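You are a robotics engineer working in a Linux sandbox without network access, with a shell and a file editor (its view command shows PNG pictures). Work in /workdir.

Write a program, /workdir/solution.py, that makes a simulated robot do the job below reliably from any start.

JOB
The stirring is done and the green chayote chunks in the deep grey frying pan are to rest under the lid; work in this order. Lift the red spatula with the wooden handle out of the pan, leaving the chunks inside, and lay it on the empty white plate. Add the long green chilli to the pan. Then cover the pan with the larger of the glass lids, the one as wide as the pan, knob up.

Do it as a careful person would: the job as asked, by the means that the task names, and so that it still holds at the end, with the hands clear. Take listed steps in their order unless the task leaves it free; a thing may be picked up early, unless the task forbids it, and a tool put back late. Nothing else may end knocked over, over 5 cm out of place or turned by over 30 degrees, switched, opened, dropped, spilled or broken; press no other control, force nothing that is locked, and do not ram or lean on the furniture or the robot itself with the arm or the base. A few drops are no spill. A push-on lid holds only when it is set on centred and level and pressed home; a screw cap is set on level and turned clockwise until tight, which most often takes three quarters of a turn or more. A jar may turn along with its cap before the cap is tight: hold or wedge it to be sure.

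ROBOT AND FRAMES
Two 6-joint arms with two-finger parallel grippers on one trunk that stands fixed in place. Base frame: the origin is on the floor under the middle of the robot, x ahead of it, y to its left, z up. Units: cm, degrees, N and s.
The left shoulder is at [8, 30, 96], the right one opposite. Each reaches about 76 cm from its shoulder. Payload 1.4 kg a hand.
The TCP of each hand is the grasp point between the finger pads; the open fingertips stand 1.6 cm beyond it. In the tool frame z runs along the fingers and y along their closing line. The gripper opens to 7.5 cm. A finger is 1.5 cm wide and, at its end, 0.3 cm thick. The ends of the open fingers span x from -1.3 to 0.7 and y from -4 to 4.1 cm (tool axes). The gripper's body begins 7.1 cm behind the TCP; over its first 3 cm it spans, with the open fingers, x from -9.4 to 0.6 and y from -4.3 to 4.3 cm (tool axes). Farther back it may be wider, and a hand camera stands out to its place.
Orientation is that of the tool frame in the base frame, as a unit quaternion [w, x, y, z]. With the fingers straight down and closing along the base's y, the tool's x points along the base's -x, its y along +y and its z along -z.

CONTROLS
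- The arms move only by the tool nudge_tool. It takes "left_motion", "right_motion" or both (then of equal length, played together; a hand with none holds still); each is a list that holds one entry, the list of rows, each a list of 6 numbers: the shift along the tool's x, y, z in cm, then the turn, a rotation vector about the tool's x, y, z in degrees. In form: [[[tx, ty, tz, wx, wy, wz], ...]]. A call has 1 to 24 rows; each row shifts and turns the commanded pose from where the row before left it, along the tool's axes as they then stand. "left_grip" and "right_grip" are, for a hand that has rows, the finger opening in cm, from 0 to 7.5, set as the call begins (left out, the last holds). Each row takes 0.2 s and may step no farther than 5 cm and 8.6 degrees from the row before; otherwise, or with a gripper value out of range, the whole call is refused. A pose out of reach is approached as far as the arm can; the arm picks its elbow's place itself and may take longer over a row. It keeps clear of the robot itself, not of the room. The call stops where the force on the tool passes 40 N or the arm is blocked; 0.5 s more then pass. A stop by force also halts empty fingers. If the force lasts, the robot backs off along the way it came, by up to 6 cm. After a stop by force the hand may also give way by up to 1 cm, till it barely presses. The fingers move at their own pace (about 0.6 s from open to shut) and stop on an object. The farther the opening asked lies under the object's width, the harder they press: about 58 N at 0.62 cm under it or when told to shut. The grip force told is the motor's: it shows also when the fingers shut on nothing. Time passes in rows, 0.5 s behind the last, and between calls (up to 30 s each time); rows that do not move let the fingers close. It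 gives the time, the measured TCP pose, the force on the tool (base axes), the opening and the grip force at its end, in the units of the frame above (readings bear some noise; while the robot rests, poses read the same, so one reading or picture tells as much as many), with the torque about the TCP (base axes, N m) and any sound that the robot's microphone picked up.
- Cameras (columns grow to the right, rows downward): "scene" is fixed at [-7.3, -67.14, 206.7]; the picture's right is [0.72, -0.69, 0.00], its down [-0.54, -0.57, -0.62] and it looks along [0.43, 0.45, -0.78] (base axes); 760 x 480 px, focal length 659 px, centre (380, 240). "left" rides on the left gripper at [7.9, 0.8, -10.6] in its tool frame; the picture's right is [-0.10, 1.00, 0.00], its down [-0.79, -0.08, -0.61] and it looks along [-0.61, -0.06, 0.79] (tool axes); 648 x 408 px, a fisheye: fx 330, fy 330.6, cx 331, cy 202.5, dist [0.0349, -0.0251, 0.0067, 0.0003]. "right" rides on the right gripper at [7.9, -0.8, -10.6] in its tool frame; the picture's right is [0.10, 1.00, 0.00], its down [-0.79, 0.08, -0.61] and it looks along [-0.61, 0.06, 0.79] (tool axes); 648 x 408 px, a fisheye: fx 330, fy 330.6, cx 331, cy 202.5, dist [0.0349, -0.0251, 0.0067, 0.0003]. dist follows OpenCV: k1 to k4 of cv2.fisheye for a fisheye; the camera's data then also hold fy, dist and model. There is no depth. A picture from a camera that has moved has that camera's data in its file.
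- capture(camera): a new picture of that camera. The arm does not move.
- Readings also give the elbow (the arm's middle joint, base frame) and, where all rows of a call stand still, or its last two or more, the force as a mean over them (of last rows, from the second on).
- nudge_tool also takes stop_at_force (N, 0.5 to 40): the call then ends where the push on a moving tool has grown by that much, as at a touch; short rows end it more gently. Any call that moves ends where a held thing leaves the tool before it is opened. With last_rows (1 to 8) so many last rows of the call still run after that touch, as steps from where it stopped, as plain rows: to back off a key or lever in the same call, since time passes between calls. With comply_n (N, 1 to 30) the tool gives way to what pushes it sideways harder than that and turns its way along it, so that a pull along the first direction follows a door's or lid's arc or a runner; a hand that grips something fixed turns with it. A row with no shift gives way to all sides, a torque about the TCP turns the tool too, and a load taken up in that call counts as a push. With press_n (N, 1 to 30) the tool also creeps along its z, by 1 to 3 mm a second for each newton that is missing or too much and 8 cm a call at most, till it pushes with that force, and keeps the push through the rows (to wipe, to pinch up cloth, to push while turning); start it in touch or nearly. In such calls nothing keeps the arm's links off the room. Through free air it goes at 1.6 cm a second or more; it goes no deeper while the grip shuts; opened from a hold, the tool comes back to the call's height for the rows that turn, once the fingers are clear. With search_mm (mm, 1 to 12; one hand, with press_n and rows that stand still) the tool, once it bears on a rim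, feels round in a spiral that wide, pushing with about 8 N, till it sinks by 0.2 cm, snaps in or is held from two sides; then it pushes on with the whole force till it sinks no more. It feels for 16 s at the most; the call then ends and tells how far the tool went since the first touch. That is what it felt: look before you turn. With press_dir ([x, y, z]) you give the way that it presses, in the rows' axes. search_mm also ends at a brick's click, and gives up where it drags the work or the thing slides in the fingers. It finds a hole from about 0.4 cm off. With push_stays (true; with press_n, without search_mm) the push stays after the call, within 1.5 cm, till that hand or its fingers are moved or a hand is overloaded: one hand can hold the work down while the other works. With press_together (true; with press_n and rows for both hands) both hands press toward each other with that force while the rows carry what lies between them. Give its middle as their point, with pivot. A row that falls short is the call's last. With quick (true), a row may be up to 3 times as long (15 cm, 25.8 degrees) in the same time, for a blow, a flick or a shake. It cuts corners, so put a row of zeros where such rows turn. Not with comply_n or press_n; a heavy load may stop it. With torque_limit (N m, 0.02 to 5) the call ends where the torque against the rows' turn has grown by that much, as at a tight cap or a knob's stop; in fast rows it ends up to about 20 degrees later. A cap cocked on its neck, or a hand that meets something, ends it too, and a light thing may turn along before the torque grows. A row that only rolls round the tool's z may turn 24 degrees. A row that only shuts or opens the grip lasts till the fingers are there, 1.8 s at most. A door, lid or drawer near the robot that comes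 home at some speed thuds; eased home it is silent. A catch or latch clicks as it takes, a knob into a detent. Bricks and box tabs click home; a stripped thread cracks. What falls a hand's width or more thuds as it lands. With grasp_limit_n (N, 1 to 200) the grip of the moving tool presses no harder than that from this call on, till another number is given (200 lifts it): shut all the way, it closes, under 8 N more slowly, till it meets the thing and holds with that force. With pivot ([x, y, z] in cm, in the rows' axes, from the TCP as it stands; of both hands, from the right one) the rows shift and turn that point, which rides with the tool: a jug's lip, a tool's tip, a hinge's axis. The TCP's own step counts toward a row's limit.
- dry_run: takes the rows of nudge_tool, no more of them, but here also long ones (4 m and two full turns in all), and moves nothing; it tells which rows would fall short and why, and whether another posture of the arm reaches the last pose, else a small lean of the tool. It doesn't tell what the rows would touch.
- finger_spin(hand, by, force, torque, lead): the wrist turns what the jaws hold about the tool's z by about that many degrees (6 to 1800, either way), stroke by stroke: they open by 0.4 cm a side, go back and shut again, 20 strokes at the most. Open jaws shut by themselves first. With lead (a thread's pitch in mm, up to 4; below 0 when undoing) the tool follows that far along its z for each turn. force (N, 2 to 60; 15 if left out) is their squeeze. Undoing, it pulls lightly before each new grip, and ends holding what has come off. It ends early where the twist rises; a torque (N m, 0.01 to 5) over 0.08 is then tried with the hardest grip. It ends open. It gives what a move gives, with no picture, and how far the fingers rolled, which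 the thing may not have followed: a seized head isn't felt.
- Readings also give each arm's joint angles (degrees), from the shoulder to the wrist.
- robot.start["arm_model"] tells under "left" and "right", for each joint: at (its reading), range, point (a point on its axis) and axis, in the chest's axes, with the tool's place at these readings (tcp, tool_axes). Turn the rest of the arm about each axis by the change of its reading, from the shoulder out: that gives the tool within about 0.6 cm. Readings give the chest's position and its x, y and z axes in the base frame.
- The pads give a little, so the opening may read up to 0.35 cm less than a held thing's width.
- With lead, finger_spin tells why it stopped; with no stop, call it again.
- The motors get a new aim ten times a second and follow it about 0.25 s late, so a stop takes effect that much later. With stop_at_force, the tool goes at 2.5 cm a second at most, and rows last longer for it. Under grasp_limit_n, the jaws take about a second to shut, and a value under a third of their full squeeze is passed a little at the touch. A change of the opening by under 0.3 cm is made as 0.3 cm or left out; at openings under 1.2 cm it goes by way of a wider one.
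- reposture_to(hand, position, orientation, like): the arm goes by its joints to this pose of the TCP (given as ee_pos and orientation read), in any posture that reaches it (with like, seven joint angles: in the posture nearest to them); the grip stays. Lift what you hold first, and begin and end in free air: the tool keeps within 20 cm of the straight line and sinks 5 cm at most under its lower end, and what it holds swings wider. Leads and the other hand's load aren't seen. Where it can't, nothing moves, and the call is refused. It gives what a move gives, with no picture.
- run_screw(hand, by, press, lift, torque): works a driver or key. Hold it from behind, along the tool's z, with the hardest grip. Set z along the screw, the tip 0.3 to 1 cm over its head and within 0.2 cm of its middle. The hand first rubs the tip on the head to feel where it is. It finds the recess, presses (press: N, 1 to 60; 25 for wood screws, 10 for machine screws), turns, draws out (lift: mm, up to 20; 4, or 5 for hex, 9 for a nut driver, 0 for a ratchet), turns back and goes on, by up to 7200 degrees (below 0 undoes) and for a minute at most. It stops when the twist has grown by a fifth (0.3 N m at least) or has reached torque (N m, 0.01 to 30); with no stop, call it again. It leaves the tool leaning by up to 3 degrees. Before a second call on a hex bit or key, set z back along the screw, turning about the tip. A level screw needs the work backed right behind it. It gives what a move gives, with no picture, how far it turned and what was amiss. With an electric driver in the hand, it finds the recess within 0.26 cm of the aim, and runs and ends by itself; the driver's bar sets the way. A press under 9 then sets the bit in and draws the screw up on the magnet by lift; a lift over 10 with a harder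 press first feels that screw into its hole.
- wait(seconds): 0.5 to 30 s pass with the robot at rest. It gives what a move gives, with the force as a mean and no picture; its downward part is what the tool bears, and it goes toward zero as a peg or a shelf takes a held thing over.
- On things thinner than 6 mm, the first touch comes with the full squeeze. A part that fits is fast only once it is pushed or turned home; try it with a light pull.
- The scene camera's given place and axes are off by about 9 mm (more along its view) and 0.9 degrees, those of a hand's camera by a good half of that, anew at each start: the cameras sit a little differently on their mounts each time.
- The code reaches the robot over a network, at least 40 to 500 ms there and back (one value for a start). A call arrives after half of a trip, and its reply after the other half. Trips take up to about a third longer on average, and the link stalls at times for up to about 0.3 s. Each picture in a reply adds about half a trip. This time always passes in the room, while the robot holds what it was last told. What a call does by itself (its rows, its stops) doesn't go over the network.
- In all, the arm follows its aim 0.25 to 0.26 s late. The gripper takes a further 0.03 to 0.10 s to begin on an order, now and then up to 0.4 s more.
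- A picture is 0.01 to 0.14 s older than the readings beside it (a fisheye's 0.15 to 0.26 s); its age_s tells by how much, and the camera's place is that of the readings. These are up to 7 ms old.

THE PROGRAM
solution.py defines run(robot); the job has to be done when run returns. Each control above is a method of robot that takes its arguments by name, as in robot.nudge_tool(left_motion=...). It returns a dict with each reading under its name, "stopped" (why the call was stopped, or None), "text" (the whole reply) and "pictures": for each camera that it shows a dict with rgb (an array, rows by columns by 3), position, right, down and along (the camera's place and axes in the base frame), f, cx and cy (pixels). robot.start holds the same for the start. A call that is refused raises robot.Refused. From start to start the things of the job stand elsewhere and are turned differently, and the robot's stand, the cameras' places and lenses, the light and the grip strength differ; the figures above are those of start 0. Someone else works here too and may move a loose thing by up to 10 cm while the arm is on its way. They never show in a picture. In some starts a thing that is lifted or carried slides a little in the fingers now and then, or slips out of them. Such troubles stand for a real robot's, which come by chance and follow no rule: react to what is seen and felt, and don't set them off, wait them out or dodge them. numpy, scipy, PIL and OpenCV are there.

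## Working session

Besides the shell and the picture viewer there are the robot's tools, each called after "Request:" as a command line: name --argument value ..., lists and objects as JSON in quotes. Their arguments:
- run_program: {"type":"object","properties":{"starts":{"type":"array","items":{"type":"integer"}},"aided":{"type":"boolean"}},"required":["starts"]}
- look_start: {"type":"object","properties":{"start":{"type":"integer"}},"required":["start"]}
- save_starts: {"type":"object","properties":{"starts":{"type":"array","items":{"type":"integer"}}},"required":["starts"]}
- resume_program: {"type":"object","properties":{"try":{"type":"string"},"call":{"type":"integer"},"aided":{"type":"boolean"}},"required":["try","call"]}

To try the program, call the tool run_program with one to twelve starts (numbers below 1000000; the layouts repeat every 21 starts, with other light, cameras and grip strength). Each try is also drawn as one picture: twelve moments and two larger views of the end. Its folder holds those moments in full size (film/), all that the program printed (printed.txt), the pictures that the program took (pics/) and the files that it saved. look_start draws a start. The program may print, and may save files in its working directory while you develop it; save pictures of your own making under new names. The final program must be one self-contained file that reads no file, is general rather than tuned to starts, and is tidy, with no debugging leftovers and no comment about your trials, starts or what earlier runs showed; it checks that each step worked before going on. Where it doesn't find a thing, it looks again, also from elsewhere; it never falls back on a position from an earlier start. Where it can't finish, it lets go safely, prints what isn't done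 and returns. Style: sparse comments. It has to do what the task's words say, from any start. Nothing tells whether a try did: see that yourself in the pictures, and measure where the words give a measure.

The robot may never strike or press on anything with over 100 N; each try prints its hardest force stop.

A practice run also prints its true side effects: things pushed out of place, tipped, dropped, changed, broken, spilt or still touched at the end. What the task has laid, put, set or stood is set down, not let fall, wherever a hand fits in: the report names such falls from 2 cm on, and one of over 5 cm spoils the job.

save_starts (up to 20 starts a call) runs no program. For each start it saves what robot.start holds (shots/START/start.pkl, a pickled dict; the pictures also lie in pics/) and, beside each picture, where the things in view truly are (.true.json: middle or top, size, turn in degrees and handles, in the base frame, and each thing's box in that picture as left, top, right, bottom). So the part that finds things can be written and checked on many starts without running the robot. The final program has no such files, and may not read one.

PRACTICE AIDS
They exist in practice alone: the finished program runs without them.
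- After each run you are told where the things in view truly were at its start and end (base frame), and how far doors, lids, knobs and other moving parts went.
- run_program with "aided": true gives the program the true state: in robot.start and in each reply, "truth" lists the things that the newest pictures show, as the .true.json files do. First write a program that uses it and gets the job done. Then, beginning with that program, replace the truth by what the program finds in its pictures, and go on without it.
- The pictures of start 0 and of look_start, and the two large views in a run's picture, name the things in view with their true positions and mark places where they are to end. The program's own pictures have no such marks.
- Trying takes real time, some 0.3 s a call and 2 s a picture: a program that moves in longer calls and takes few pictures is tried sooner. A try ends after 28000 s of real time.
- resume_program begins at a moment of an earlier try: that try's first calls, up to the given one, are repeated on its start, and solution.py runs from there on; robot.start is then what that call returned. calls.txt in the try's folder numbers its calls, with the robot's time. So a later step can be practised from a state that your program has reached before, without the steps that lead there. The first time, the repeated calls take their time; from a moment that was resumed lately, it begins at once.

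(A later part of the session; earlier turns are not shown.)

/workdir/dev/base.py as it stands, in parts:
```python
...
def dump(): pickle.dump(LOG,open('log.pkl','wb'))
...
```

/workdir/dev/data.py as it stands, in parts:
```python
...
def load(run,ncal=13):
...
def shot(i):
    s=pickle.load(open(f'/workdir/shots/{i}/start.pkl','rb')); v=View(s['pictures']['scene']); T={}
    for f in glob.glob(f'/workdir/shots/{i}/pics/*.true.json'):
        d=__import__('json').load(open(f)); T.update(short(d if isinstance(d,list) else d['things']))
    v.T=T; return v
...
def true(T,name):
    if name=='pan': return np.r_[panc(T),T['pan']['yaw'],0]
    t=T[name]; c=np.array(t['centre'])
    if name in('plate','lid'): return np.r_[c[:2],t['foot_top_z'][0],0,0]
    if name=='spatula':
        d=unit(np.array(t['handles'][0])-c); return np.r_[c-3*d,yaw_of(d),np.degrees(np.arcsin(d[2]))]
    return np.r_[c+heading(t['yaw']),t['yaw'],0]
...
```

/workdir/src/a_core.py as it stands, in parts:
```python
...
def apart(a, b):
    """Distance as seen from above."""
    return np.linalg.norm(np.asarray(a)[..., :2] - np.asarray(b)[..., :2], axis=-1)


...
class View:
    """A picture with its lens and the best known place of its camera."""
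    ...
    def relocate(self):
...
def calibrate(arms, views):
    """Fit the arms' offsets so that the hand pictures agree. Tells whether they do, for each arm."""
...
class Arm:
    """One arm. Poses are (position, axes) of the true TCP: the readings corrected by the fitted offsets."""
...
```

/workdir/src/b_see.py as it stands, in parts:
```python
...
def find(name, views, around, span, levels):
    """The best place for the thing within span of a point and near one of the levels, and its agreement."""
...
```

Request:
run_program --starts '[399273,441358,483443,525655,567908,610245,652330,736457,820668,946755]'

```text
start 399273: the program ran to its end; ended at 383 s after 202 calls; force stops 0; side effects: none; picture: runs/021_start399273/film.png
truly, at the start (base frame, cm): red silicone spatula middle [52.9, 10.3, 97.0], turned -90.0 degrees; side plate middle [52.6, -35.6, 91.0], turned 30.0 degrees; chilli middle [50.0, -12.0, 91.1], turned 0.0 degrees; deep frying pan middle [60.7, 12.4, 95.1], turned 35.0 degrees; glass pan lid middle [54.0, 40.0, 93.7], turned -90.0 degrees; chayote chunk middle [48.0, 16.4, 92.1], turned 172.0 degrees; chayote chunk middle [46.9, 14.1, 92.3], turned 171.0 degrees; chayote chunk middle [45.5, 11.8, 91.9], turned 171.0 degrees; chayote chunk middle [42.7, 9.2, 92.0], turned 171.0 degrees; chayote chunk middle [44.1, 9.9, 92.1], turned 172.0 degrees; chayote chunk middle [52.1, 17.9, 92.0], turned 171.0 degrees; chayote chunk middle [50.2, 15.1, 92.4], turned 171.0 degrees; chayote chunk middle [46.8, 9.7, 91.8], turned 171.0 degrees; chayote chunk middle [42.3, 6.4, 92.0], turned 174.0 degrees; chayote chunk middle [48.8, 11.1, 92.2], turned 171.0 degrees; chayote chunk middle [45.7, 7.8, 92.1], turned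 174.0 degrees
truly, at the end (base frame, cm): red silicone spatula middle [55.0, -36.8, 92.6], turned 154.0 degrees; side plate middle [52.6, -35.6, 91.0], turned 30.0 degrees; chilli middle [48.7, 5.8, 94.0], turned 3.0 degrees; deep frying pan middle [60.8, 12.3, 95.1], turned 35.0 degrees; glass pan lid middle [52.9, 7.0, 101.5], turned -136.0 degrees; chayote chunk middle [48.1, 16.4, 92.0], turned 172.0 degrees; chayote chunk middle [47.0, 14.1, 92.2], turned 171.0 degrees; chayote chunk middle [45.6, 11.8, 91.9], turned 171.0 degrees; chayote chunk middle [42.7, 9.2, 91.9], turned 171.0 degrees; chayote chunk middle [44.1, 9.9, 92.1], turned 172.0 degrees; chayote chunk middle [52.2, 17.8, 91.9], turned 171.0 degrees; chayote chunk middle [50.2, 15.1, 92.3], turned 171.0 degrees; chayote chunk middle [42.3, 6.4, 92.0], turned 174.0 degrees; chayote chunk middle [46.9, 9.6, 91.8], turned 171.0 degrees; chayote chunk middle [48.8, 11.1, 92.2], turned 171.0 degrees; chayote chunk middle [50.0, 12.1, 91.5], turned 171.0 degrees
truly, parts that move: middle burner knob turns from 0 (shut) to 170 (open) degrees: 0 at the start, 0 to 0 on the way, 0 at the end; left burner knob turns from 0 (shut) to 170 (open) degrees: 0 at the start, 0 to 0 on the way, 0 at the end; right burner knob turns from 0 (shut) to 170 (open) degrees: 0 at the start, 0 to 0 on the way, 0 at the end; kitchen scale tare button slides from 0 (shut) to 2 (open) mm: -0 at the start, -0 to -0 on the way, -0 at the end
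The spatula is on the plate, the chilli is in the pan and the lid is on.

start 441358: the program ran to its end; ended at 258 s after 132 calls; force stops 0; side effects: none; picture: runs/021_start441358/film.png
truly, at the start (base frame, cm): red silicone spatula middle [47.9, 5.3, 97.0], turned -90.0 degrees; side plate middle [46.8, -42.3, 91.0], turned -72.0 degrees; chilli middle [45.0, -17.0, 91.1], turned 0.0 degrees; deep frying pan middle [55.7, 7.4, 95.1], turned 35.0 degrees; glass pan lid middle [49.0, 35.0, 93.7], turned -90.0 degrees; chayote chunk middle [43.0, 11.4, 92.1], turned 172.0 degrees; chayote chunk middle [41.9, 9.1, 92.3], turned 171.0 degrees; chayote chunk middle [47.1, 12.9, 92.0], turned 171.0 degrees; chayote chunk middle [40.5, 6.8, 91.9], turned 171.0 degrees; chayote chunk middle [45.2, 10.1, 92.4], turned 171.0 degrees; chayote chunk middle [39.1, 4.9, 92.1], turned 172.0 degrees; chayote chunk middle [37.7, 4.2, 92.0], turned 171.0 degrees; chayote chunk middle [43.8, 6.1, 92.2], turned 171.0 degrees; chayote chunk middle [41.8, 4.7, 91.8], turned 171.0 degrees; chayote chunk middle [49.3, 11.9, 91.9], turned 172.0 degrees; chayote chunk middle [37.3, 1.4, 92.0], turned 174.0 degrees
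truly, at the end (base frame, cm): red silicone spatula middle [47.9, 5.3, 97.0], turned -90.0 degrees; side plate middle [46.8, -42.3, 91.0], turned -72.0 degrees; chilli middle [45.0, -17.0, 91.1], turned 0.0 degrees; deep frying pan middle [55.7, 7.4, 95.1], turned 35.0 degrees; glass pan lid middle [49.0, 35.0, 93.7], turned -90.0 degrees; chayote chunk middle [43.0, 11.4, 92.1], turned 172.0 degrees; chayote chunk middle [41.9, 9.1, 92.3], turned 171.0 degrees; chayote chunk middle [47.1, 12.9, 92.0], turned 171.0 degrees; chayote chunk middle [40.5, 6.8, 91.9], turned 171.0 degrees; chayote chunk middle [45.2, 10.1, 92.4], turned 171.0 degrees; chayote chunk middle [39.1, 4.9, 92.1], turned 172.0 degrees; chayote chunk middle [37.7, 4.2, 92.0], turned 171.0 degrees; chayote chunk middle [41.9, -6.6, 92.1], turned 172.0 degrees; chayote chunk middle [49.3, 11.9, 91.9], turned 172.0 degrees; chayote chunk middle [45.0, 7.2, 91.5], turned 171.0 degrees; chayote chunk middle [43.8, 6.1, 92.2], turned 171.0 degrees
truly, parts that move: middle burner knob turns from 0 (shut) to 170 (open) degrees: 0 at the start, 0 to 0 on the way, 0 at the end; left burner knob turns from 0 (shut) to 170 (open) degrees: 0 at the start, 0 to 0 on the way, 0 at the end
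Not done: lay the spatula on the plate; add the chilli to the pan; cover the pan with the large lid (the plate was not found).

start 483443: the program ran to its end; ended at 406 s after 196 calls; force stops 0; side effects: none; picture: runs/021_start483443/film.png
truly, at the start (base frame, cm): red silicone spatula middle [52.9, 5.3, 97.0], turned -90.0 degrees; side plate middle [54.6, -40.9, 91.0], turned 4.0 degrees; chilli middle [50.0, -17.0, 91.1], turned 0.0 degrees; deep frying pan middle [60.7, 7.4, 95.1], turned 35.0 degrees; glass pan lid middle [54.0, 35.0, 93.7], turned -90.0 degrees; chayote chunk middle [48.0, 11.4, 92.1], turned 172.0 degrees; chayote chunk middle [46.9, 9.1, 92.3], turned 171.0 degrees; chayote chunk middle [52.1, 12.9, 92.0], turned 171.0 degrees; chayote chunk middle [45.5, 6.8, 91.9], turned 171.0 degrees; chayote chunk middle [50.2, 10.1, 92.4], turned 171.0 degrees; chayote chunk middle [42.7, 4.2, 92.0], turned 171.0 degrees; chayote chunk middle [44.1, 4.9, 92.1], turned 172.0 degrees; chayote chunk middle [46.9, -6.6, 92.1], turned 172.0 degrees; chayote chunk middle [45.5, -3.9, 91.7], turned 171.0 degrees; chayote chunk middle [48.8, 6.1, 92.2], turned 171.0 degrees; chayote chunk middle [46.8, 4.7, 91.8], turned 171.0 degrees
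truly, at the end (base frame, cm): red silicone spatula middle [57.4, -42.0, 92.6], turned 162.0 degrees; side plate middle [54.6, -40.9, 91.0], turned 4.0 degrees; chilli middle [48.7, -1.4, 94.1], turned 33.0 degrees; deep frying pan middle [60.8, 7.3, 95.1], turned 35.0 degrees; glass pan lid middle [53.2, 1.9, 101.6], turned -133.0 degrees; chayote chunk middle [48.1, 11.4, 92.0], turned 172.0 degrees; chayote chunk middle [46.9, -6.6, 92.1], turned 172.0 degrees; chayote chunk middle [47.0, 9.1, 92.2], turned 171.0 degrees; chayote chunk middle [52.2, 12.8, 91.9], turned 171.0 degrees; chayote chunk middle [45.6, 6.8, 91.9], turned 171.0 degrees; chayote chunk middle [43.2, -2.8, 92.4], turned 173.0 degrees; chayote chunk middle [45.6, -3.9, 91.7], turned 171.0 degrees; chayote chunk middle [42.7, 4.2, 91.9], turned 170.0 degrees; chayote chunk middle [44.1, 4.9, 92.1], turned 172.0 degrees; chayote chunk middle [50.2, 10.1, 92.3], turned 171.0 degrees; chayote chunk middle [51.6, -7.8, 92.2], turned 170.0 degrees
truly, parts that move: middle burner knob turns from 0 (shut) to 170 (open) degrees: 0 at the start, 0 to 0 on the way, 0 at the end; left burner knob turns from 0 (shut) to 170 (open) degrees: 0 at the start, 0 to 0 on the way, 0 at the end; right burner knob turns from 0 (shut) to 170 (open) degrees: 0 at the start, 0 to 0 on the way, 0 at the end; kitchen scale tare button slides from 0 (shut) to 2 (open) mm: -0 at the start, -0 to -0 on the way, -0 at the end
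The spatula is on the plate, the chilli is in the pan and the lid is on.

start 525655: the program ran to its end; ended at 349 s after 185 calls; force stops 0; side effects: none; picture: runs/021_start525655/film.png
truly, at the start (base frame, cm): red silicone spatula middle [52.9, 5.3, 97.0], turned -90.0 degrees; side plate middle [54.7, -35.7, 91.0], turned -68.0 degrees; chilli middle [50.0, -17.0, 91.1], turned 0.0 degrees; deep frying pan middle [60.7, 7.4, 95.1], turned 35.0 degrees; glass pan lid middle [54.0, 35.0, 93.7], turned -90.0 degrees; chayote chunk middle [48.0, 11.4, 92.1], turned 172.0 degrees; chayote chunk middle [46.9, 9.1, 92.3], turned 171.0 degrees; chayote chunk middle [52.1, 12.9, 92.0], turned 171.0 degrees; chayote chunk middle [45.5, 6.8, 91.9], turned 171.0 degrees; chayote chunk middle [50.2, 10.1, 92.4], turned 171.0 degrees; chayote chunk middle [42.7, 4.2, 92.0], turned 171.0 degrees; chayote chunk middle [44.1, 4.9, 92.1], turned 172.0 degrees; chayote chunk middle [46.9, -6.6, 92.1], turned 172.0 degrees; chayote chunk middle [48.8, 6.1, 92.2], turned 171.0 degrees; chayote chunk middle [46.8, 4.7, 91.8], turned 171.0 degrees; chayote chunk middle [43.2, -2.8, 92.4], turned 173.0 degrees
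truly, at the end (base frame, cm): red silicone spatula middle [57.1, -37.0, 92.6], turned 151.0 degrees; side plate middle [54.7, -35.7, 91.0], turned -68.0 degrees; chilli middle [48.6, 1.0, 92.8], turned 57.0 degrees; deep frying pan middle [60.8, 7.3, 95.1], turned 35.0 degrees; glass pan lid middle [53.0, 1.9, 101.2], turned -127.0 degrees; chayote chunk middle [48.1, 11.4, 92.0], turned 172.0 degrees; chayote chunk middle [47.0, 9.1, 92.2], turned 171.0 degrees; chayote chunk middle [46.9, -6.6, 92.1], turned 172.0 degrees; chayote chunk middle [52.2, 12.8, 91.9], turned 171.0 degrees; chayote chunk middle [45.6, 6.8, 91.9], turned 171.0 degrees; chayote chunk middle [42.7, 4.2, 91.9], turned 170.0 degrees; chayote chunk middle [44.1, 4.9, 92.1], turned 172.0 degrees; chayote chunk middle [50.2, 10.1, 92.3], turned 171.0 degrees; chayote chunk middle [43.2, -2.8, 92.4], turned 173.0 degrees; chayote chunk middle [45.5, -3.9, 91.7], turned 171.0 degrees; chayote chunk middle [51.6, -7.8, 92.2], turned 168.0 degrees
truly, parts that move: middle burner knob turns from 0 (shut) to 170 (open) degrees: 0 at the start, 0 to 0 on the way, 0 at the end; left burner knob turns from 0 (shut) to 170 (open) degrees: 0 at the start, 0 to 0 on the way, 0 at the end; kitchen scale tare button slides from 0 (shut) to 2 (open) mm: -0 at the start, -0 to -0 on the way, -0 at the end
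The spatula is on the plate, the chilli is in the pan and the lid is on.

start 567908: the program ran to its end; ended at 324 s after 183 calls; force stops 0; side effects: none; picture: runs/021_start567908/film.png
truly, at the start (base frame, cm): red silicone spatula middle [57.9, 5.3, 97.0], turned -90.0 degrees; side plate middle [59.0, -36.7, 91.0], turned 0.0 degrees; chilli middle [55.0, -17.0, 91.1], turned 0.0 degrees; deep frying pan middle [65.7, 7.4, 95.1], turned 35.0 degrees; glass pan lid middle [59.0, 35.0, 93.7], turned -90.0 degrees; chayote chunk middle [53.0, 11.4, 92.1], turned 172.0 degrees; chayote chunk middle [57.1, 12.9, 92.0], turned 171.0 degrees; chayote chunk middle [51.9, 9.1, 92.3], turned 171.0 degrees; chayote chunk middle [55.2, 10.1, 92.4], turned 171.0 degrees; chayote chunk middle [50.5, 6.8, 91.9], turned 171.0 degrees; chayote chunk middle [49.1, 4.9, 92.1], turned 172.0 degrees; chayote chunk middle [59.3, 11.9, 91.9], turned 172.0 degrees; chayote chunk middle [51.9, -6.6, 92.1], turned 172.0 degrees; chayote chunk middle [53.8, 6.1, 92.2], turned 171.0 degrees; chayote chunk middle [51.8, 4.7, 91.8], turned 171.0 degrees; chayote chunk middle [61.4, 12.1, 91.9], turned 170.0 degrees
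truly, at the end (base frame, cm): red silicone spatula middle [62.0, -36.8, 92.6], turned -176.0 degrees; side plate middle [59.0, -36.7, 91.0], turned 0.0 degrees; chilli middle [52.8, -0.2, 92.9], turned 58.0 degrees; deep frying pan middle [65.8, 7.3, 95.1], turned 35.0 degrees; glass pan lid middle [58.0, 1.9, 101.2], turned -125.0 degrees; chayote chunk middle [53.1, 11.4, 92.0], turned 172.0 degrees; chayote chunk middle [52.0, 9.1, 92.2], turned 171.0 degrees; chayote chunk middle [50.6, 6.8, 91.9], turned 171.0 degrees; chayote chunk middle [47.7, 4.2, 91.9], turned 170.0 degrees; chayote chunk middle [49.1, 4.9, 92.1], turned 172.0 degrees; chayote chunk middle [57.2, 12.8, 91.9], turned 171.0 degrees; chayote chunk middle [55.2, 10.1, 92.3], turned 171.0 degrees; chayote chunk middle [47.3, 1.4, 92.0], turned 174.0 degrees; chayote chunk middle [51.9, -6.6, 92.1], turned 172.0 degrees
truly, parts that move: middle burner knob turns from 0 (shut) to 170 (open) degrees: 0 at the start, 0 to 0 on the way, 0 at the end; left burner knob turns from 0 (shut) to 170 (open) degrees: 0 at the start, 0 to 0 on the way, 0 at the end; kitchen scale tare button slides from 0 (shut) to 2 (open) mm: -0 at the start, -0 to -0 on the way, -0 at the end
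The spatula is on the plate, the chilli is in the pan and the lid is on.

start 610245: the program ran to its end; ended at 334 s after 182 calls; force stops 0; side effects: none; picture: runs/021_start610245/film.png
truly, at the start (base frame, cm): red silicone spatula middle [52.9, 0.3, 97.0], turned -90.0 degrees; side plate middle [59.2, -43.8, 91.0], turned 170.0 degrees; chilli middle [50.0, -22.0, 91.1], turned 0.0 degrees; deep frying pan middle [60.7, 2.4, 95.1], turned 35.0 degrees; glass pan lid middle [54.0, 30.0, 93.7], turned -90.0 degrees; chayote chunk middle [46.9, -11.6, 92.1], turned 172.0 degrees; chayote chunk middle [45.5, -8.9, 91.7], turned 171.0 degrees; chayote chunk middle [43.2, -7.8, 92.4], turned 173.0 degrees; chayote chunk middle [49.0, -8.9, 91.7], turned 173.0 degrees; chayote chunk middle [48.3, -7.0, 91.7], turned 171.0 degrees; chayote chunk middle [42.3, -3.6, 92.0], turned 174.0 degrees; chayote chunk middle [45.8, -4.8, 91.7], turned 172.0 degrees; chayote chunk middle [54.4, -13.1, 92.0], turned 167.0 degrees; chayote chunk middle [48.0, 6.4, 92.1], turned 172.0 degrees; chayote chunk middle [52.1, 7.9, 92.0], turned 171.0 degrees; chayote chunk middle [46.9, 4.1, 92.3], turned 171.0 degrees
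truly, at the end (base frame, cm): red silicone spatula middle [61.8, -45.5, 92.6], turned 152.0 degrees; side plate middle [59.2, -43.8, 91.0], turned 170.0 degrees; chilli middle [52.0, -2.9, 92.9], turned 12.0 degrees; deep frying pan middle [60.8, 2.3, 95.1], turned 35.0 degrees; glass pan lid middle [53.0, -3.1, 101.2], turned -125.0 degrees; chayote chunk middle [46.9, -11.6, 92.1], turned 172.0 degrees; chayote chunk middle [43.2, -7.8, 92.4], turned 173.0 degrees; chayote chunk middle [45.6, -8.9, 91.7], turned 171.0 degrees; chayote chunk middle [51.5, -12.7, 92.2], turned 169.0 degrees; chayote chunk middle [49.0, -8.9, 91.7], turned 172.0 degrees; chayote chunk middle [42.3, -3.5, 92.0], turned 174.0 degrees; chayote chunk middle [54.1, -13.2, 91.9], turned 163.0 degrees; chayote chunk middle [45.8, -4.8, 91.7], turned 172.0 degrees; chayote chunk middle [48.3, -7.0, 91.7], turned 171.0 degrees; chayote chunk middle [51.7, -9.7, 91.8], turned 174.0 degrees; chayote chunk middle [48.1, 6.4, 92.0], turned 172.0 degrees
truly, parts that move: middle burner knob turns from 0 (shut) to 170 (open) degrees: 0 at the start, 0 to 0 on the way, 0 at the end; left burner knob turns from 0 (shut) to 170 (open) degrees: 0 at the start, 0 to 0 on the way, 0 at the end; right burner knob turns from 0 (shut) to 170 (open) degrees: 0 at the start, 0 to 0 on the way, 0 at the end; kitchen scale tare button slides from 0 (shut) to 2 (open) mm: -0 at the start, -0 to -0 on the way, -0 at the end
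The spatula is on the plate, the chilli is in the pan and the lid is on.

start 652330: the program ran to its end; ended at 409 s after 218 calls; force stops 0; side effects: none; picture: runs/021_start652330/film.png
truly, at the start (base frame, cm): red silicone spatula middle [57.9, 5.3, 97.0], turned -90.0 degrees; side plate middle [58.7, -41.3, 91.0], turned -79.0 degrees; chilli middle [55.0, -17.0, 91.1], turned 0.0 degrees; deep frying pan middle [65.7, 7.4, 95.1], turned 35.0 degrees; glass pan lid middle [59.0, 35.0, 93.7], turned -90.0 degrees; chayote chunk middle [53.0, 11.4, 92.1], turned 172.0 degrees; chayote chunk middle [57.1, 12.9, 92.0], turned 171.0 degrees; chayote chunk middle [51.9, 9.1, 92.3], turned 171.0 degrees; chayote chunk middle [55.2, 10.1, 92.4], turned 171.0 degrees; chayote chunk middle [50.5, 6.8, 91.9], turned 171.0 degrees; chayote chunk middle [51.9, -6.6, 92.1], turned 172.0 degrees; chayote chunk middle [49.1, 4.9, 92.1], turned 172.0 degrees; chayote chunk middle [47.7, 4.2, 92.0], turned 171.0 degrees; chayote chunk middle [59.3, 11.9, 91.9], turned 172.0 degrees; chayote chunk middle [53.8, 6.1, 92.2], turned 171.0 degrees; chayote chunk middle [56.7, -7.8, 92.2], turned 170.0 degrees
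truly, at the end (base frame, cm): red silicone spatula middle [61.2, -41.1, 92.6], turned -176.0 degrees; side plate middle [58.7, -41.3, 91.0], turned -79.0 degrees; chilli middle [53.5, -0.5, 94.2], turned -10.0 degrees; deep frying pan middle [65.8, 7.3, 95.1], turned 35.0 degrees; glass pan lid middle [57.9, 2.0, 101.6], turned -124.0 degrees; chayote chunk middle [53.1, 11.4, 92.0], turned 172.0 degrees; chayote chunk middle [52.0, 9.1, 92.2], turned 171.0 degrees; chayote chunk middle [50.6, 6.8, 91.9], turned 171.0 degrees; chayote chunk middle [47.7, 4.2, 91.9], turned 171.0 degrees; chayote chunk middle [49.1, 4.9, 92.1], turned 172.0 degrees; chayote chunk middle [57.2, 12.8, 91.9], turned 171.0 degrees; chayote chunk middle [55.2, 10.1, 92.3], turned 171.0 degrees
truly, parts that move: middle burner knob turns from 0 (shut) to 170 (open) degrees: 0 at the start, 0 to 0 on the way, 0 at the end; left burner knob turns from 0 (shut) to 170 (open) degrees: 0 at the start, 0 to 0 on the way, 0 at the end; right burner knob turns from 0 (shut) to 170 (open) degrees: 0 at the start, 0 to 0 on the way, 0 at the end; kitchen scale tare button slides from 0 (shut) to 2 (open) mm: -0 at the start, -0 to -0 on the way, -0 at the end
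Trying again: stopped in row 4 (left hand): the held thing left the tool; the commanded pose is now the measured one
The spatula is on the plate, the chilli is in the pan and the lid is on.

start 736457: the program ran to its end; ended at 365 s after 182 calls; force stops 0; side effects: none; picture: runs/021_start736457/film.png
truly, at the start (base frame, cm): red silicone spatula middle [52.9, 10.3, 97.0], turned -90.0 degrees; side plate middle [50.3, -33.3, 91.0], turned -159.0 degrees; chilli middle [50.0, -12.0, 91.1], turned 0.0 degrees; deep frying pan middle [60.7, 12.4, 95.1], turned 35.0 degrees; glass pan lid middle [54.0, 40.0, 93.7], turned -90.0 degrees; chayote chunk middle [48.0, 16.4, 92.1], turned 172.0 degrees; chayote chunk middle [46.9, 14.1, 92.3], turned 171.0 degrees; chayote chunk middle [45.5, 11.8, 91.9], turned 171.0 degrees; chayote chunk middle [42.7, 9.2, 92.0], turned 171.0 degrees; chayote chunk middle [44.1, 9.9, 92.1], turned 172.0 degrees; chayote chunk middle [52.1, 17.9, 92.0], turned 171.0 degrees; chayote chunk middle [50.2, 15.1, 92.4], turned 171.0 degrees; chayote chunk middle [46.8, 9.7, 91.8], turned 171.0 degrees; chayote chunk middle [42.3, 6.4, 92.0], turned 174.0 degrees; chayote chunk middle [48.8, 11.1, 92.2], turned 171.0 degrees; chayote chunk middle [45.7, 7.8, 92.1], turned 174.0 degrees
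truly, at the end (base frame, cm): red silicone spatula middle [53.2, -34.1, 92.6], turned 162.0 degrees; side plate middle [50.3, -33.3, 91.0], turned -159.0 degrees; chilli middle [49.7, 3.1, 94.3], turned 81.0 degrees; deep frying pan middle [60.8, 12.3, 95.1], turned 35.0 degrees; glass pan lid middle [53.0, 6.9, 101.2], turned -128.0 degrees; chayote chunk middle [48.0, 16.4, 92.0], turned 172.0 degrees; chayote chunk middle [47.0, 14.1, 92.2], turned 171.0 degrees; chayote chunk middle [45.6, 11.8, 91.9], turned 171.0 degrees; chayote chunk middle [42.7, 9.2, 91.9], turned 171.0 degrees; chayote chunk middle [44.1, 9.9, 92.1], turned 172.0 degrees; chayote chunk middle [52.2, 17.8, 91.9], turned 171.0 degrees; chayote chunk middle [50.2, 15.1, 92.3], turned 171.0 degrees; chayote chunk middle [42.3, 6.4, 92.0], turned 174.0 degrees; chayote chunk middle [46.9, 9.6, 91.8], turned 171.0 degrees; chayote chunk middle [48.8, 11.1, 92.2], turned 171.0 degrees; chayote chunk middle [45.8, 7.8, 92.1], turned 174.0 degrees
truly, parts that move: middle burner knob turns from 0 (shut) to 170 (open) degrees: 0 at the start, 0 to 0 on the way, 0 at the end; left burner knob turns from 0 (shut) to 170 (open) degrees: 0 at the start, 0 to 0 on the way, 0 at the end; kitchen scale tare button slides from 0 (shut) to 2 (open) mm: -0 at the start, -0 to -0 on the way, -0 at the end
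The spatula is on the plate, the chilli is in the pan and the lid is on.

start 820668: the program ran to its end; ended at 353 s after 185 calls; force stops 0; side effects: none; picture: runs/021_start820668/film.png
truly, at the start (base frame, cm): red silicone spatula middle [47.9, 5.3, 97.0], turned -90.0 degrees; side plate middle [47.7, -34.8, 91.0], turned 159.0 degrees; chilli middle [45.0, -17.0, 91.1], turned 0.0 degrees; deep frying pan middle [55.7, 7.4, 95.1], turned 35.0 degrees; glass pan lid middle [49.0, 35.0, 93.7], turned -90.0 degrees; chayote chunk middle [43.0, 11.4, 92.1], turned 172.0 degrees; chayote chunk middle [41.9, 9.1, 92.3], turned 171.0 degrees; chayote chunk middle [47.1, 12.9, 92.0], turned 171.0 degrees; chayote chunk middle [40.5, 6.8, 91.9], turned 171.0 degrees; chayote chunk middle [45.2, 10.1, 92.4], turned 171.0 degrees; chayote chunk middle [39.1, 4.9, 92.1], turned 172.0 degrees; chayote chunk middle [37.7, 4.2, 92.0], turned 171.0 degrees; chayote chunk middle [43.8, 6.1, 92.2], turned 171.0 degrees; chayote chunk middle [41.8, 4.7, 91.8], turned 171.0 degrees; chayote chunk middle [49.3, 11.9, 91.9], turned 172.0 degrees; chayote chunk middle [37.3, 1.4, 92.0], turned 174.0 degrees
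truly, at the end (base frame, cm): red silicone spatula middle [50.1, -36.2, 92.6], turned 151.0 degrees; side plate middle [47.7, -34.8, 91.0], turned 159.0 degrees; chilli middle [43.5, -1.4, 94.1], turned 34.0 degrees; deep frying pan middle [55.8, 7.3, 95.1], turned 35.0 degrees; glass pan lid middle [47.9, 1.9, 101.6], turned -131.0 degrees; chayote chunk middle [43.0, 11.4, 92.0], turned 172.0 degrees; chayote chunk middle [42.0, 9.1, 92.2], turned 171.0 degrees; chayote chunk middle [47.2, 12.8, 91.9], turned 171.0 degrees; chayote chunk middle [45.2, 10.1, 92.3], turned 171.0 degrees; chayote chunk middle [40.6, 6.8, 91.9], turned 171.0 degrees; chayote chunk middle [39.1, 4.9, 92.1], turned 172.0 degrees; chayote chunk middle [37.7, 4.2, 91.9], turned 171.0 degrees; chayote chunk middle [49.4, 11.9, 91.9], turned 172.0 degrees; chayote chunk middle [43.8, 6.1, 92.2], turned 171.0 degrees; chayote chunk middle [41.9, -6.6, 92.1], turned 172.0 degrees; chayote chunk middle [41.9, 4.6, 91.8], turned 171.0 degrees
truly, parts that move: middle burner knob turns from 0 (shut) to 170 (open) degrees: 0 at the start, 0 to 0 on the way, 0 at the end; left burner knob turns from 0 (shut) to 170 (open) degrees: 0 at the start, 0 to 0 on the way, 0 at the end; kitchen scale tare button slides from 0 (shut) to 2 (open) mm: -0 at the start, -0 to -0 on the way, -0 at the end
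The spatula is on the plate, the chilli is in the pan and the lid is on.

start 946755: the program ran to its end; ended at 394 s after 186 calls; force stops 0; side effects: none; picture: runs/021_start946755/film.png
truly, at the start (base frame, cm): red silicone spatula middle [52.9, 10.3, 97.0], turned -90.0 degrees; side plate middle [58.4, -36.4, 91.0], turned 90.0 degrees; chilli middle [50.0, -12.0, 91.1], turned 0.0 degrees; deep frying pan middle [60.7, 12.4, 95.1], turned 35.0 degrees; glass pan lid middle [54.0, 40.0, 93.7], turned -90.0 degrees; chayote chunk middle [48.0, 16.4, 92.1], turned 172.0 degrees; chayote chunk middle [46.9, 14.1, 92.3], turned 171.0 degrees; chayote chunk middle [45.5, 11.8, 91.9], turned 171.0 degrees; chayote chunk middle [42.7, 9.2, 92.0], turned 171.0 degrees; chayote chunk middle [44.1, 9.9, 92.1], turned 172.0 degrees; chayote chunk middle [52.1, 17.9, 92.0], turned 171.0 degrees; chayote chunk middle [50.2, 15.1, 92.4], turned 171.0 degrees; chayote chunk middle [46.8, 9.7, 91.8], turned 171.0 degrees; chayote chunk middle [42.3, 6.4, 92.0], turned 174.0 degrees; chayote chunk middle [48.8, 11.1, 92.2], turned 171.0 degrees; chayote chunk middle [45.7, 7.8, 92.1], turned 174.0 degrees
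truly, at the end (base frame, cm): red silicone spatula middle [60.1, -34.7, 92.6], turned -154.0 degrees; side plate middle [58.4, -36.4, 91.0], turned 90.0 degrees; chilli middle [47.4, 4.1, 94.3], turned -24.0 degrees; deep frying pan middle [60.8, 12.3, 95.1], turned 35.0 degrees; glass pan lid middle [52.9, 7.0, 101.5], turned -128.0 degrees; chayote chunk middle [48.1, 16.4, 92.0], turned 172.0 degrees; chayote chunk middle [47.0, 14.1, 92.2], turned 171.0 degrees; chayote chunk middle [45.6, 11.8, 91.9], turned 171.0 degrees; chayote chunk middle [42.7, 9.2, 91.9], turned 170.0 degrees; chayote chunk middle [44.1, 9.9, 92.1], turned 172.0 degrees; chayote chunk middle [52.2, 17.8, 91.9], turned 171.0 degrees; chayote chunk middle [50.2, 15.1, 92.3], turned 171.0 degrees; chayote chunk middle [42.3, 6.5, 92.0], turned 174.0 degrees; chayote chunk middle [46.9, 9.6, 91.8], turned 171.0 degrees; chayote chunk middle [48.8, 11.1, 92.2], turned 171.0 degrees; chayote chunk middle [45.8, 7.8, 92.1], turned 174.0 degrees
truly, parts that move: middle burner knob turns from 0 (shut) to 170 (open) degrees: 0 at the start, 0 to 0 on the way, 0 at the end; left burner knob turns from 0 (shut) to 170 (open) degrees: 0 at the start, 0 to 0 on the way, 0 at the end; right burner knob turns from 0 (shut) to 170 (open) degrees: 0 at the start, 0 to 0 on the way, 0 at the end; kitchen scale tare button slides from 0 (shut) to 2 (open) mm: -0 at the start, -0 to -0 on the way, -0 at the end
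The spatula is on the plate, the chilli is in the pan and the lid is on.
```

```bash
cd /workdir; cp solution.py dev/solution_v1.py; ls runs/021_start441358 runs/021_start441358/pics | head -100 | tr '\n' ' '; cat dev/mont.py; cat runs/021_start441358/pics/$(ls runs/021_start441358/pics | grep right.json | sed -n 9p)
```

```text
runs/021_start441358: calls.txt film film.png pics printed.txt solution.py  runs/021_start441358/pics: 000_left.json 000_left.png 000_right.json 000_right.png 000_scene.json 000_scene.png 006_scene.json 006_scene.png 010_left.json 010_left.png 013_left.json 013_left.png 017_left.json 017_left.png 021_left.json 021_left.png 024_left.json 024_left.png 028_left.json 028_left.png 031_left.json 031_left.png 037_right.json 037_right.png 040_right.json 040_right.png 044_right.json 044_right.png 048_right.json 048_right.png 052_right.json 052_right.png 055_right.json 055_right.png 059_right.json 059_right.png 062_scene.json 062_scene.png 066_right.json 066_right.png 071_right.json 071_right.png 075_right.json 075_right.png 077_scene.json 077_scene.png 080_right.json 080_right.png 085_right.json 085_right.png 089_right.json 089_right.png 092_right.json 092_right.png 097_right.json 097_right.png 101_right.json 101_right.png 104_right.json 104_right.png 109_right.json 109_right.png 112_right.json 112_right.png 116_right.json 116_right.png 120_right.json 120_right.png 125_right.json 125_right.png 128_right.json 128_right.png 131_right.json 131_right.png 135_right.json 135_right.png 138_right.json 138_right.png 141_right.json 141_right.png 145_right.json 145_right.png 148_right.json 148_right.png 153_right.json 153_right.png 156_right.json 156_right.png import sys,glob,cv2,numpy as np,os
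def mont(files,out,cols=3,w=520):
    ims=[]
    for f in files:
        im=cv2.imread(f) if isinstance(f,str) else f
        im=cv2.resize(im,(w,int(w*408/648)),interpolation=cv2.INTER_AREA)
        if isinstance(f,str): cv2.putText(im,os.path.basename(f)[:-4],(5,18),0,.6,(0,0,255),2)
        ims.append(im)
    while len(ims)%cols: ims.append(ims[0]*0)
    cv2.imwrite(out,np.vstack([np.hstack(ims[i:i+cols]) for i in range(0,len(ims),cols)]))
if __name__=='__main__':
    mont(sys.argv[3:],'/workdir/dev/z.png',int(sys.argv[1]),int(sys.argv[2]))
{"position": [40.51, -41.5, 126.7], "right": [-0.9349, -0.3276, -0.1366], "down": [-0.3454, 0.9283, 0.1378], "along": [0.0817, 0.176, -0.981], "f": 330.0, "cx": 331.0, "cy": 202.5, "fy": 330.6, "dist": [0.0349, -0.0251, 0.0067, 0.0003], "model": "fisheye", "age_s": 0.213}
```

View /workdir/runs/021_start441358/film.png

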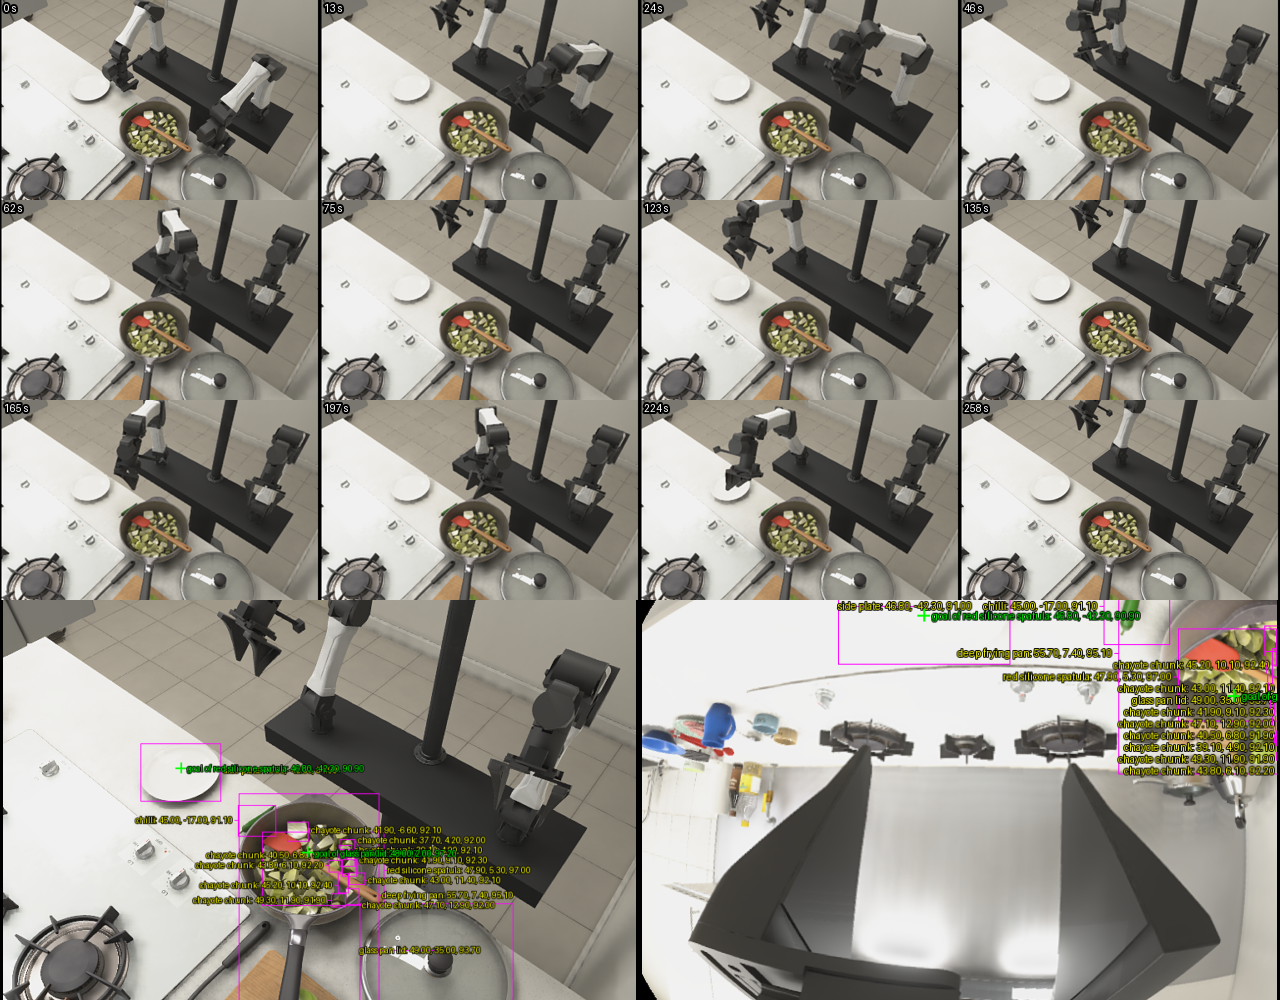

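```bash
cd /workdir/runs/021_start441358/pics && python /workdir/dev/mont.py 3 520 066_right.png 071_right.png 075_right.png 080_right.png 085_right.png 089_right.png 059_right.png 037_right.png 040_right.png 017_left.png 120_right.png 077_scene.png
```

```text
(no output)
```

View /workdir/dev/z.png

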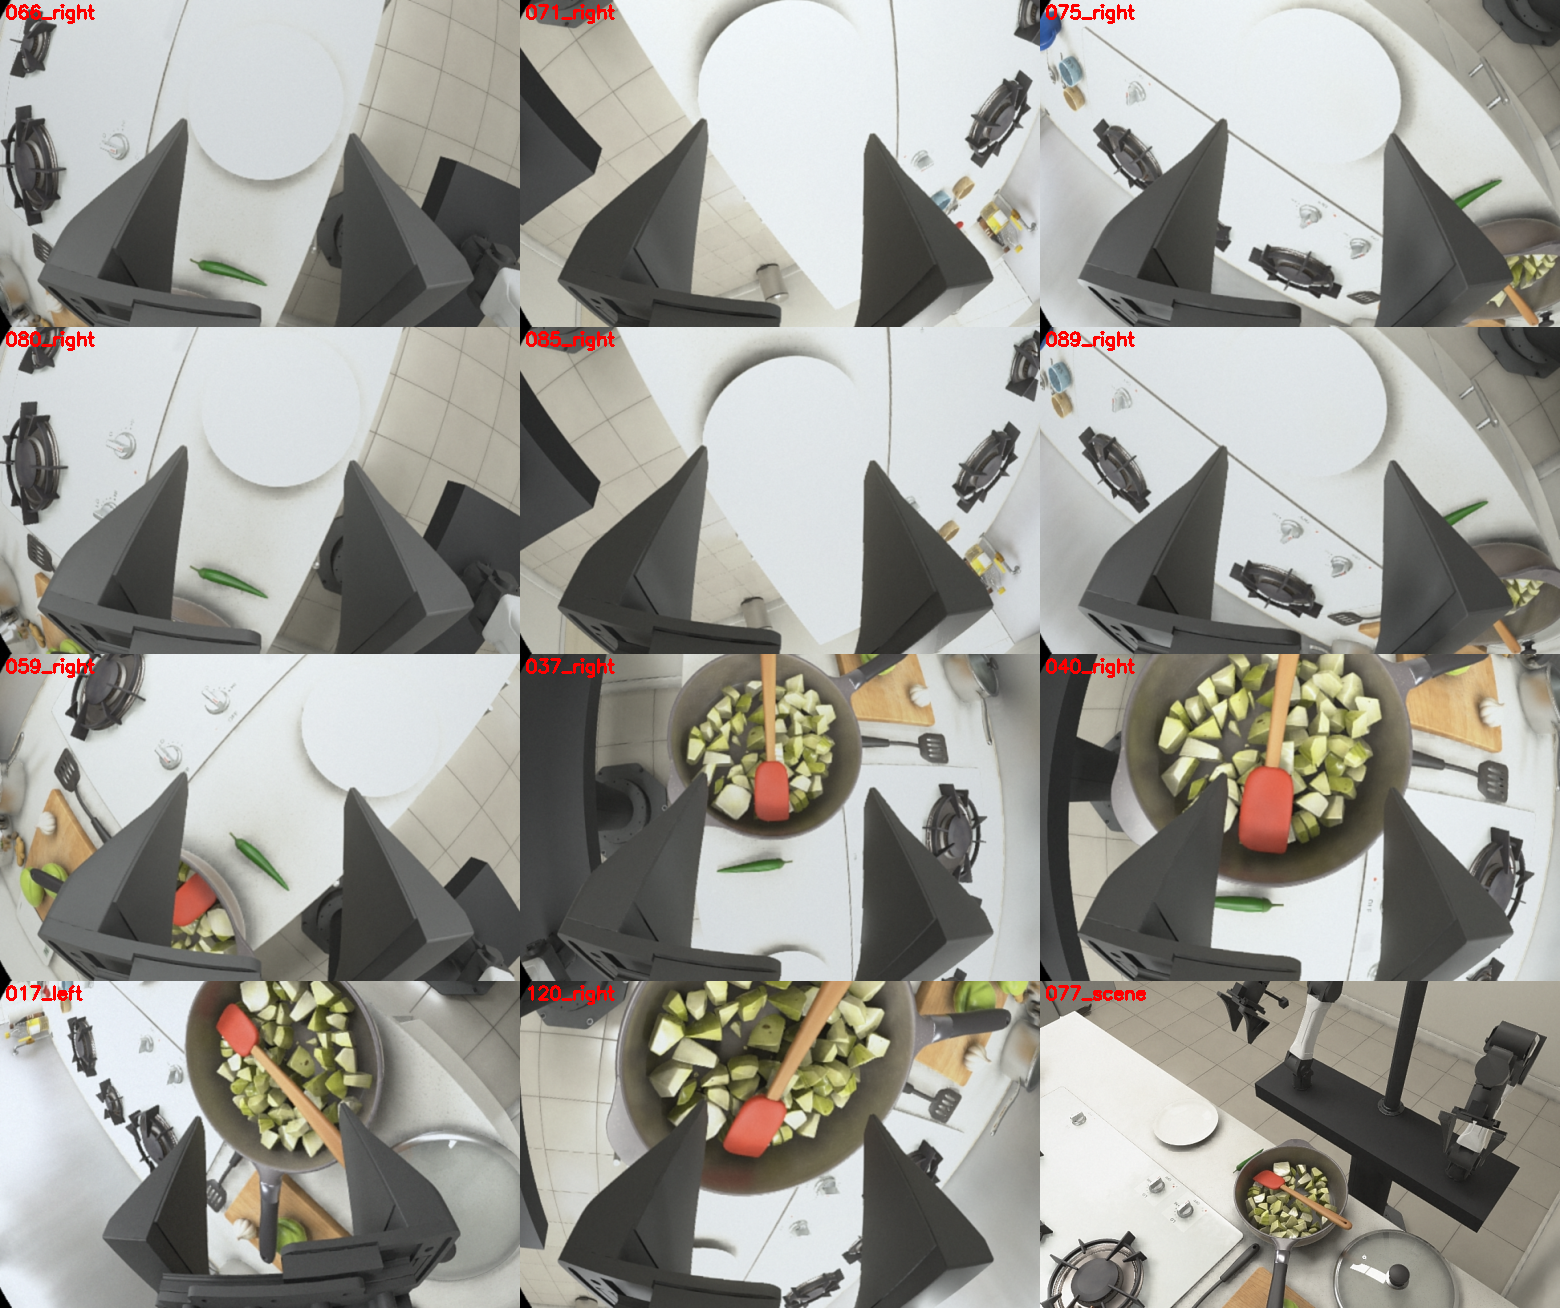

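Request:
save_starts --starts '[441358,21073,44468,69964,94661,123978,155647,189038,231081,273166,315293,357234,399273,483443,525655,567908,610245,736457,820668,946755]'

```text
shots/441358: start.pkl, pics/000_scene.true.json, pics/000_right.true.json, pics/000_left.true.json
shots/21073: start.pkl, pics/000_scene.true.json, pics/000_right.true.json, pics/000_left.true.json
shots/44468: start.pkl, pics/000_scene.true.json, pics/000_right.true.json, pics/000_left.true.json
shots/69964: start.pkl, pics/000_scene.true.json, pics/000_right.true.json, pics/000_left.true.json
shots/94661: start.pkl, pics/000_scene.true.json, pics/000_right.true.json, pics/000_left.true.json
shots/123978: start.pkl, pics/000_scene.true.json, pics/000_right.true.json, pics/000_left.true.json
shots/155647: start.pkl, pics/000_scene.true.json, pics/000_right.true.json, pics/000_left.true.json
shots/189038: start.pkl, pics/000_scene.true.json, pics/000_right.true.json, pics/000_left.true.json
shots/231081: start.pkl, pics/000_scene.true.json, pics/000_right.true.json, pics/000_left.true.json
shots/273166: start.pkl, pics/000_scene.true.json, pics/000_right.true.json, pics/000_left.true.json
shots/315293: start.pkl, pics/000_scene.true.json, pics/000_right.true.json, pics/000_left.true.json
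shots/357234: start.pkl, pics/000_scene.true.json, pics/000_right.true.json, pics/000_left.true.json
shots/399273: start.pkl, pics/000_scene.true.json, pics/000_right.true.json, pics/000_left.true.json
shots/483443: start.pkl, pics/000_scene.true.json, pics/000_right.true.json, pics/000_left.true.json
shots/525655: start.pkl, pics/000_scene.true.json, pics/000_right.true.json, pics/000_left.true.json
shots/567908: start.pkl, pics/000_scene.true.json, pics/000_right.true.json, pics/000_left.true.json
shots/610245: start.pkl, pics/000_scene.true.json, pics/000_right.true.json, pics/000_left.true.json
shots/736457: start.pkl, pics/000_scene.true.json, pics/000_right.true.json, pics/000_left.true.json
shots/820668: start.pkl, pics/000_scene.true.json, pics/000_right.true.json, pics/000_left.true.json
shots/946755: start.pkl, pics/000_scene.true.json, pics/000_right.true.json, pics/000_left.true.json
```

```bash
cd /workdir && cat > dev/u1.py <<'E'
import sys,json; sys.path.insert(0,'/workdir/dev')
from data import *
def load_pics(run):
    i=int(run.split('start')[1]); rb=types.SimpleNamespace(start=pickle.load(open(f'/workdir/shots/{i}/start.pkl','rb')))
    arms={s:Arm(rb,s) for s in('left','right')}; T=shot(i).T; V=[]
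    for f in sorted(glob.glob(f'/workdir/runs/{run}/pics/*.png')):
        n,c=os.path.basename(f)[:-4].split('_')
        if int(n)==0: continue
        p=json.load(open(f[:-3]+'json')); p['rgb']=cv2.imread(f)[...,::-1]
        v=View(p,arms.get(c)); v.T=T; v.n=int(n); v.cam=c; V.append(v)
    H=[v for v in V if v.arm]; cf=f'/workdir/runs/{run}/cal.pkl'; keys=('joint_offsets','mount_turn','shift','camera_to_tips')
    if not os.path.exists(cf):
        print(run,calibrate(list(arms.values()),H[:14])); pickle.dump({s:{k:getattr(a,k) for k in keys} for s,a in arms.items()},open(cf,'wb'))
    for s,d in pickle.load(open(cf,'rb')).items(): arms[s].__dict__.update(d)
    for v in H: v.relocate()
    for a in arms.values(): a.robot=None
    return V,H
if __name__=='__main__':
  for d in sorted(glob.glob(f'/workdir/runs/{sys.argv[1]}_*')):
    run=d.split('/')[-1]
    if not os.path.exists('/workdir/shots/'+run.split('start')[1]): continue
    V,H=load_pics(run)
    if 'plate' not in V[0].T: print(run,'no plate truth'); continue
    sets=[('S',H[:14]),('s',[[v for v in V if not v.arm][1]]),('rrr',H[14:17])]
    if '441358' in run: sets.append(('rrr',H[17:20]))
    else:
        H[22].gap=1.0; H[22].relocate(); sets+=[('r',H[22:23]),('rrr',H[23:26])]
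    pickle.dump(sets,open(f'/tmp/pl/{run}.pkl','wb'))
    o=run
    for kind,vs in sets:
        t=true(vs[0].T,'plate'); pan=true(vs[0].T,'pan')
        a,sp={'S':(pan,60),'s':([55,0],60),'rrr':(t+[3.3,-4.6,0,0,0],25),'r':(t+[.3,-.3,0,0,0],13)}[kind]
        p,s=find('plate',vs,a,sp,[90.]); o+=f' | {kind} {s:.2f} {apart(p,t):.1f}'
    print(o,flush=True)
E
ls shots | tr '\n' ' '
```

```text
0 1 10 11 12 123978 13 14 15 155647 16 17 18 189038 19 2 20 21 21073 22 23 231081 24 25 26 27 273166 28 29 3 30 31 315293 32 33 34 35 357234 36 37 38 39 399273 4 441358 44468 483443 5 525655 567908 6 610245 69964 7 736457 8 820668 9 94661 946755 
```

```bash
cd /workdir && (OMP_NUM_THREADS=1 python dev/u1.py 020 > /tmp/a.txt 2>&1 & OMP_NUM_THREADS=1 python dev/u1.py 021 > /tmp/b.txt 2>&1; wait); grep -hv True /tmp/a.txt /tmp/b.txt
```

```text
020_start123978 | S 0.47 0.7 | s 0.64 1.0 | rrr 0.55 0.6 | r 0.34 0.4 | rrr 0.53 0.5
020_start155647 | S 0.47 0.6 | s 0.46 1.3 | rrr 0.45 0.5 | r 0.21 10.9 | rrr 0.39 0.6
020_start189038 | S 0.33 0.4 | s 0.74 2.2 | rrr 0.42 0.4 | r 0.30 0.5 | rrr 0.41 0.5
020_start21073 | S 0.39 0.6 | s 0.60 1.6 | rrr 0.32 0.7 | r 0.62 0.4 | rrr 0.28 0.3
020_start231081 | S 0.37 0.4 | s 0.77 2.2 | rrr 0.47 0.6 | r 0.25 0.5 | rrr 0.45 0.6
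020_start273166 | S 0.46 0.4 | s 0.66 1.3 | rrr 0.49 0.7 | r 0.43 0.5 | rrr 0.45 0.6
020_start315293 | S 0.38 0.4 | s 0.46 2.1 | rrr 0.36 0.4 | r 0.52 0.4 | rrr 0.35 0.3
020_start357234 | S 0.36 0.6 | s 0.66 0.9 | rrr 0.52 0.4 | r 0.31 0.6 | rrr 0.41 0.5
020_start44468 | S 0.41 0.6 | s 0.48 2.6 | rrr 0.47 0.6 | r 0.20 12.7 | rrr 0.41 0.6
020_start69964 | S 0.37 0.5 | s 0.80 1.6 | rrr 0.50 0.4 | r 0.28 0.5 | rrr 0.40 0.4
020_start94661 | S 0.42 0.5 | s 0.87 0.6 | rrr 0.53 0.6 | r 0.35 1.1 | rrr 0.52 0.4
021_start399273 | S 0.45 0.2 | s 0.52 1.2 | rrr 0.46 0.6 | r 0.13 11.9 | rrr 0.50 0.5
021_start441358 | S 0.26 1.9 | s 0.35 1.3 | rrr 0.21 0.6 | rrr 0.20 0.9
021_start483443 | S 0.38 0.7 | s 0.73 0.8 | rrr 0.44 0.6 | r 0.32 0.4 | rrr 0.45 0.5
021_start525655 | S 0.38 0.2 | s 0.77 1.1 | rrr 0.43 0.5 | r 0.39 0.2 | rrr 0.44 0.1
021_start567908 | S 0.38 0.3 | s 0.87 1.9 | rrr 0.41 0.6 | r 0.27 0.7 | rrr 0.37 0.3
021_start610245 | S 0.39 0.6 | s 0.85 1.2 | rrr 0.42 0.4 | r 0.41 0.1 | rrr 0.35 0.5
021_start736457 | S 0.38 0.6 | s 0.81 0.8 | rrr 0.40 0.6 | r 0.17 10.9 | rrr 0.42 0.6
021_start820668 | S 0.42 0.9 | s 0.80 1.0 | rrr 0.46 0.7 | r 0.23 0.7 | rrr 0.42 0.8
021_start946755 | S 0.27 0.2 | s 0.58 0.6 | rrr 0.42 0.7 | r 0.29 5.0 | rrr 0.39 0.6
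```

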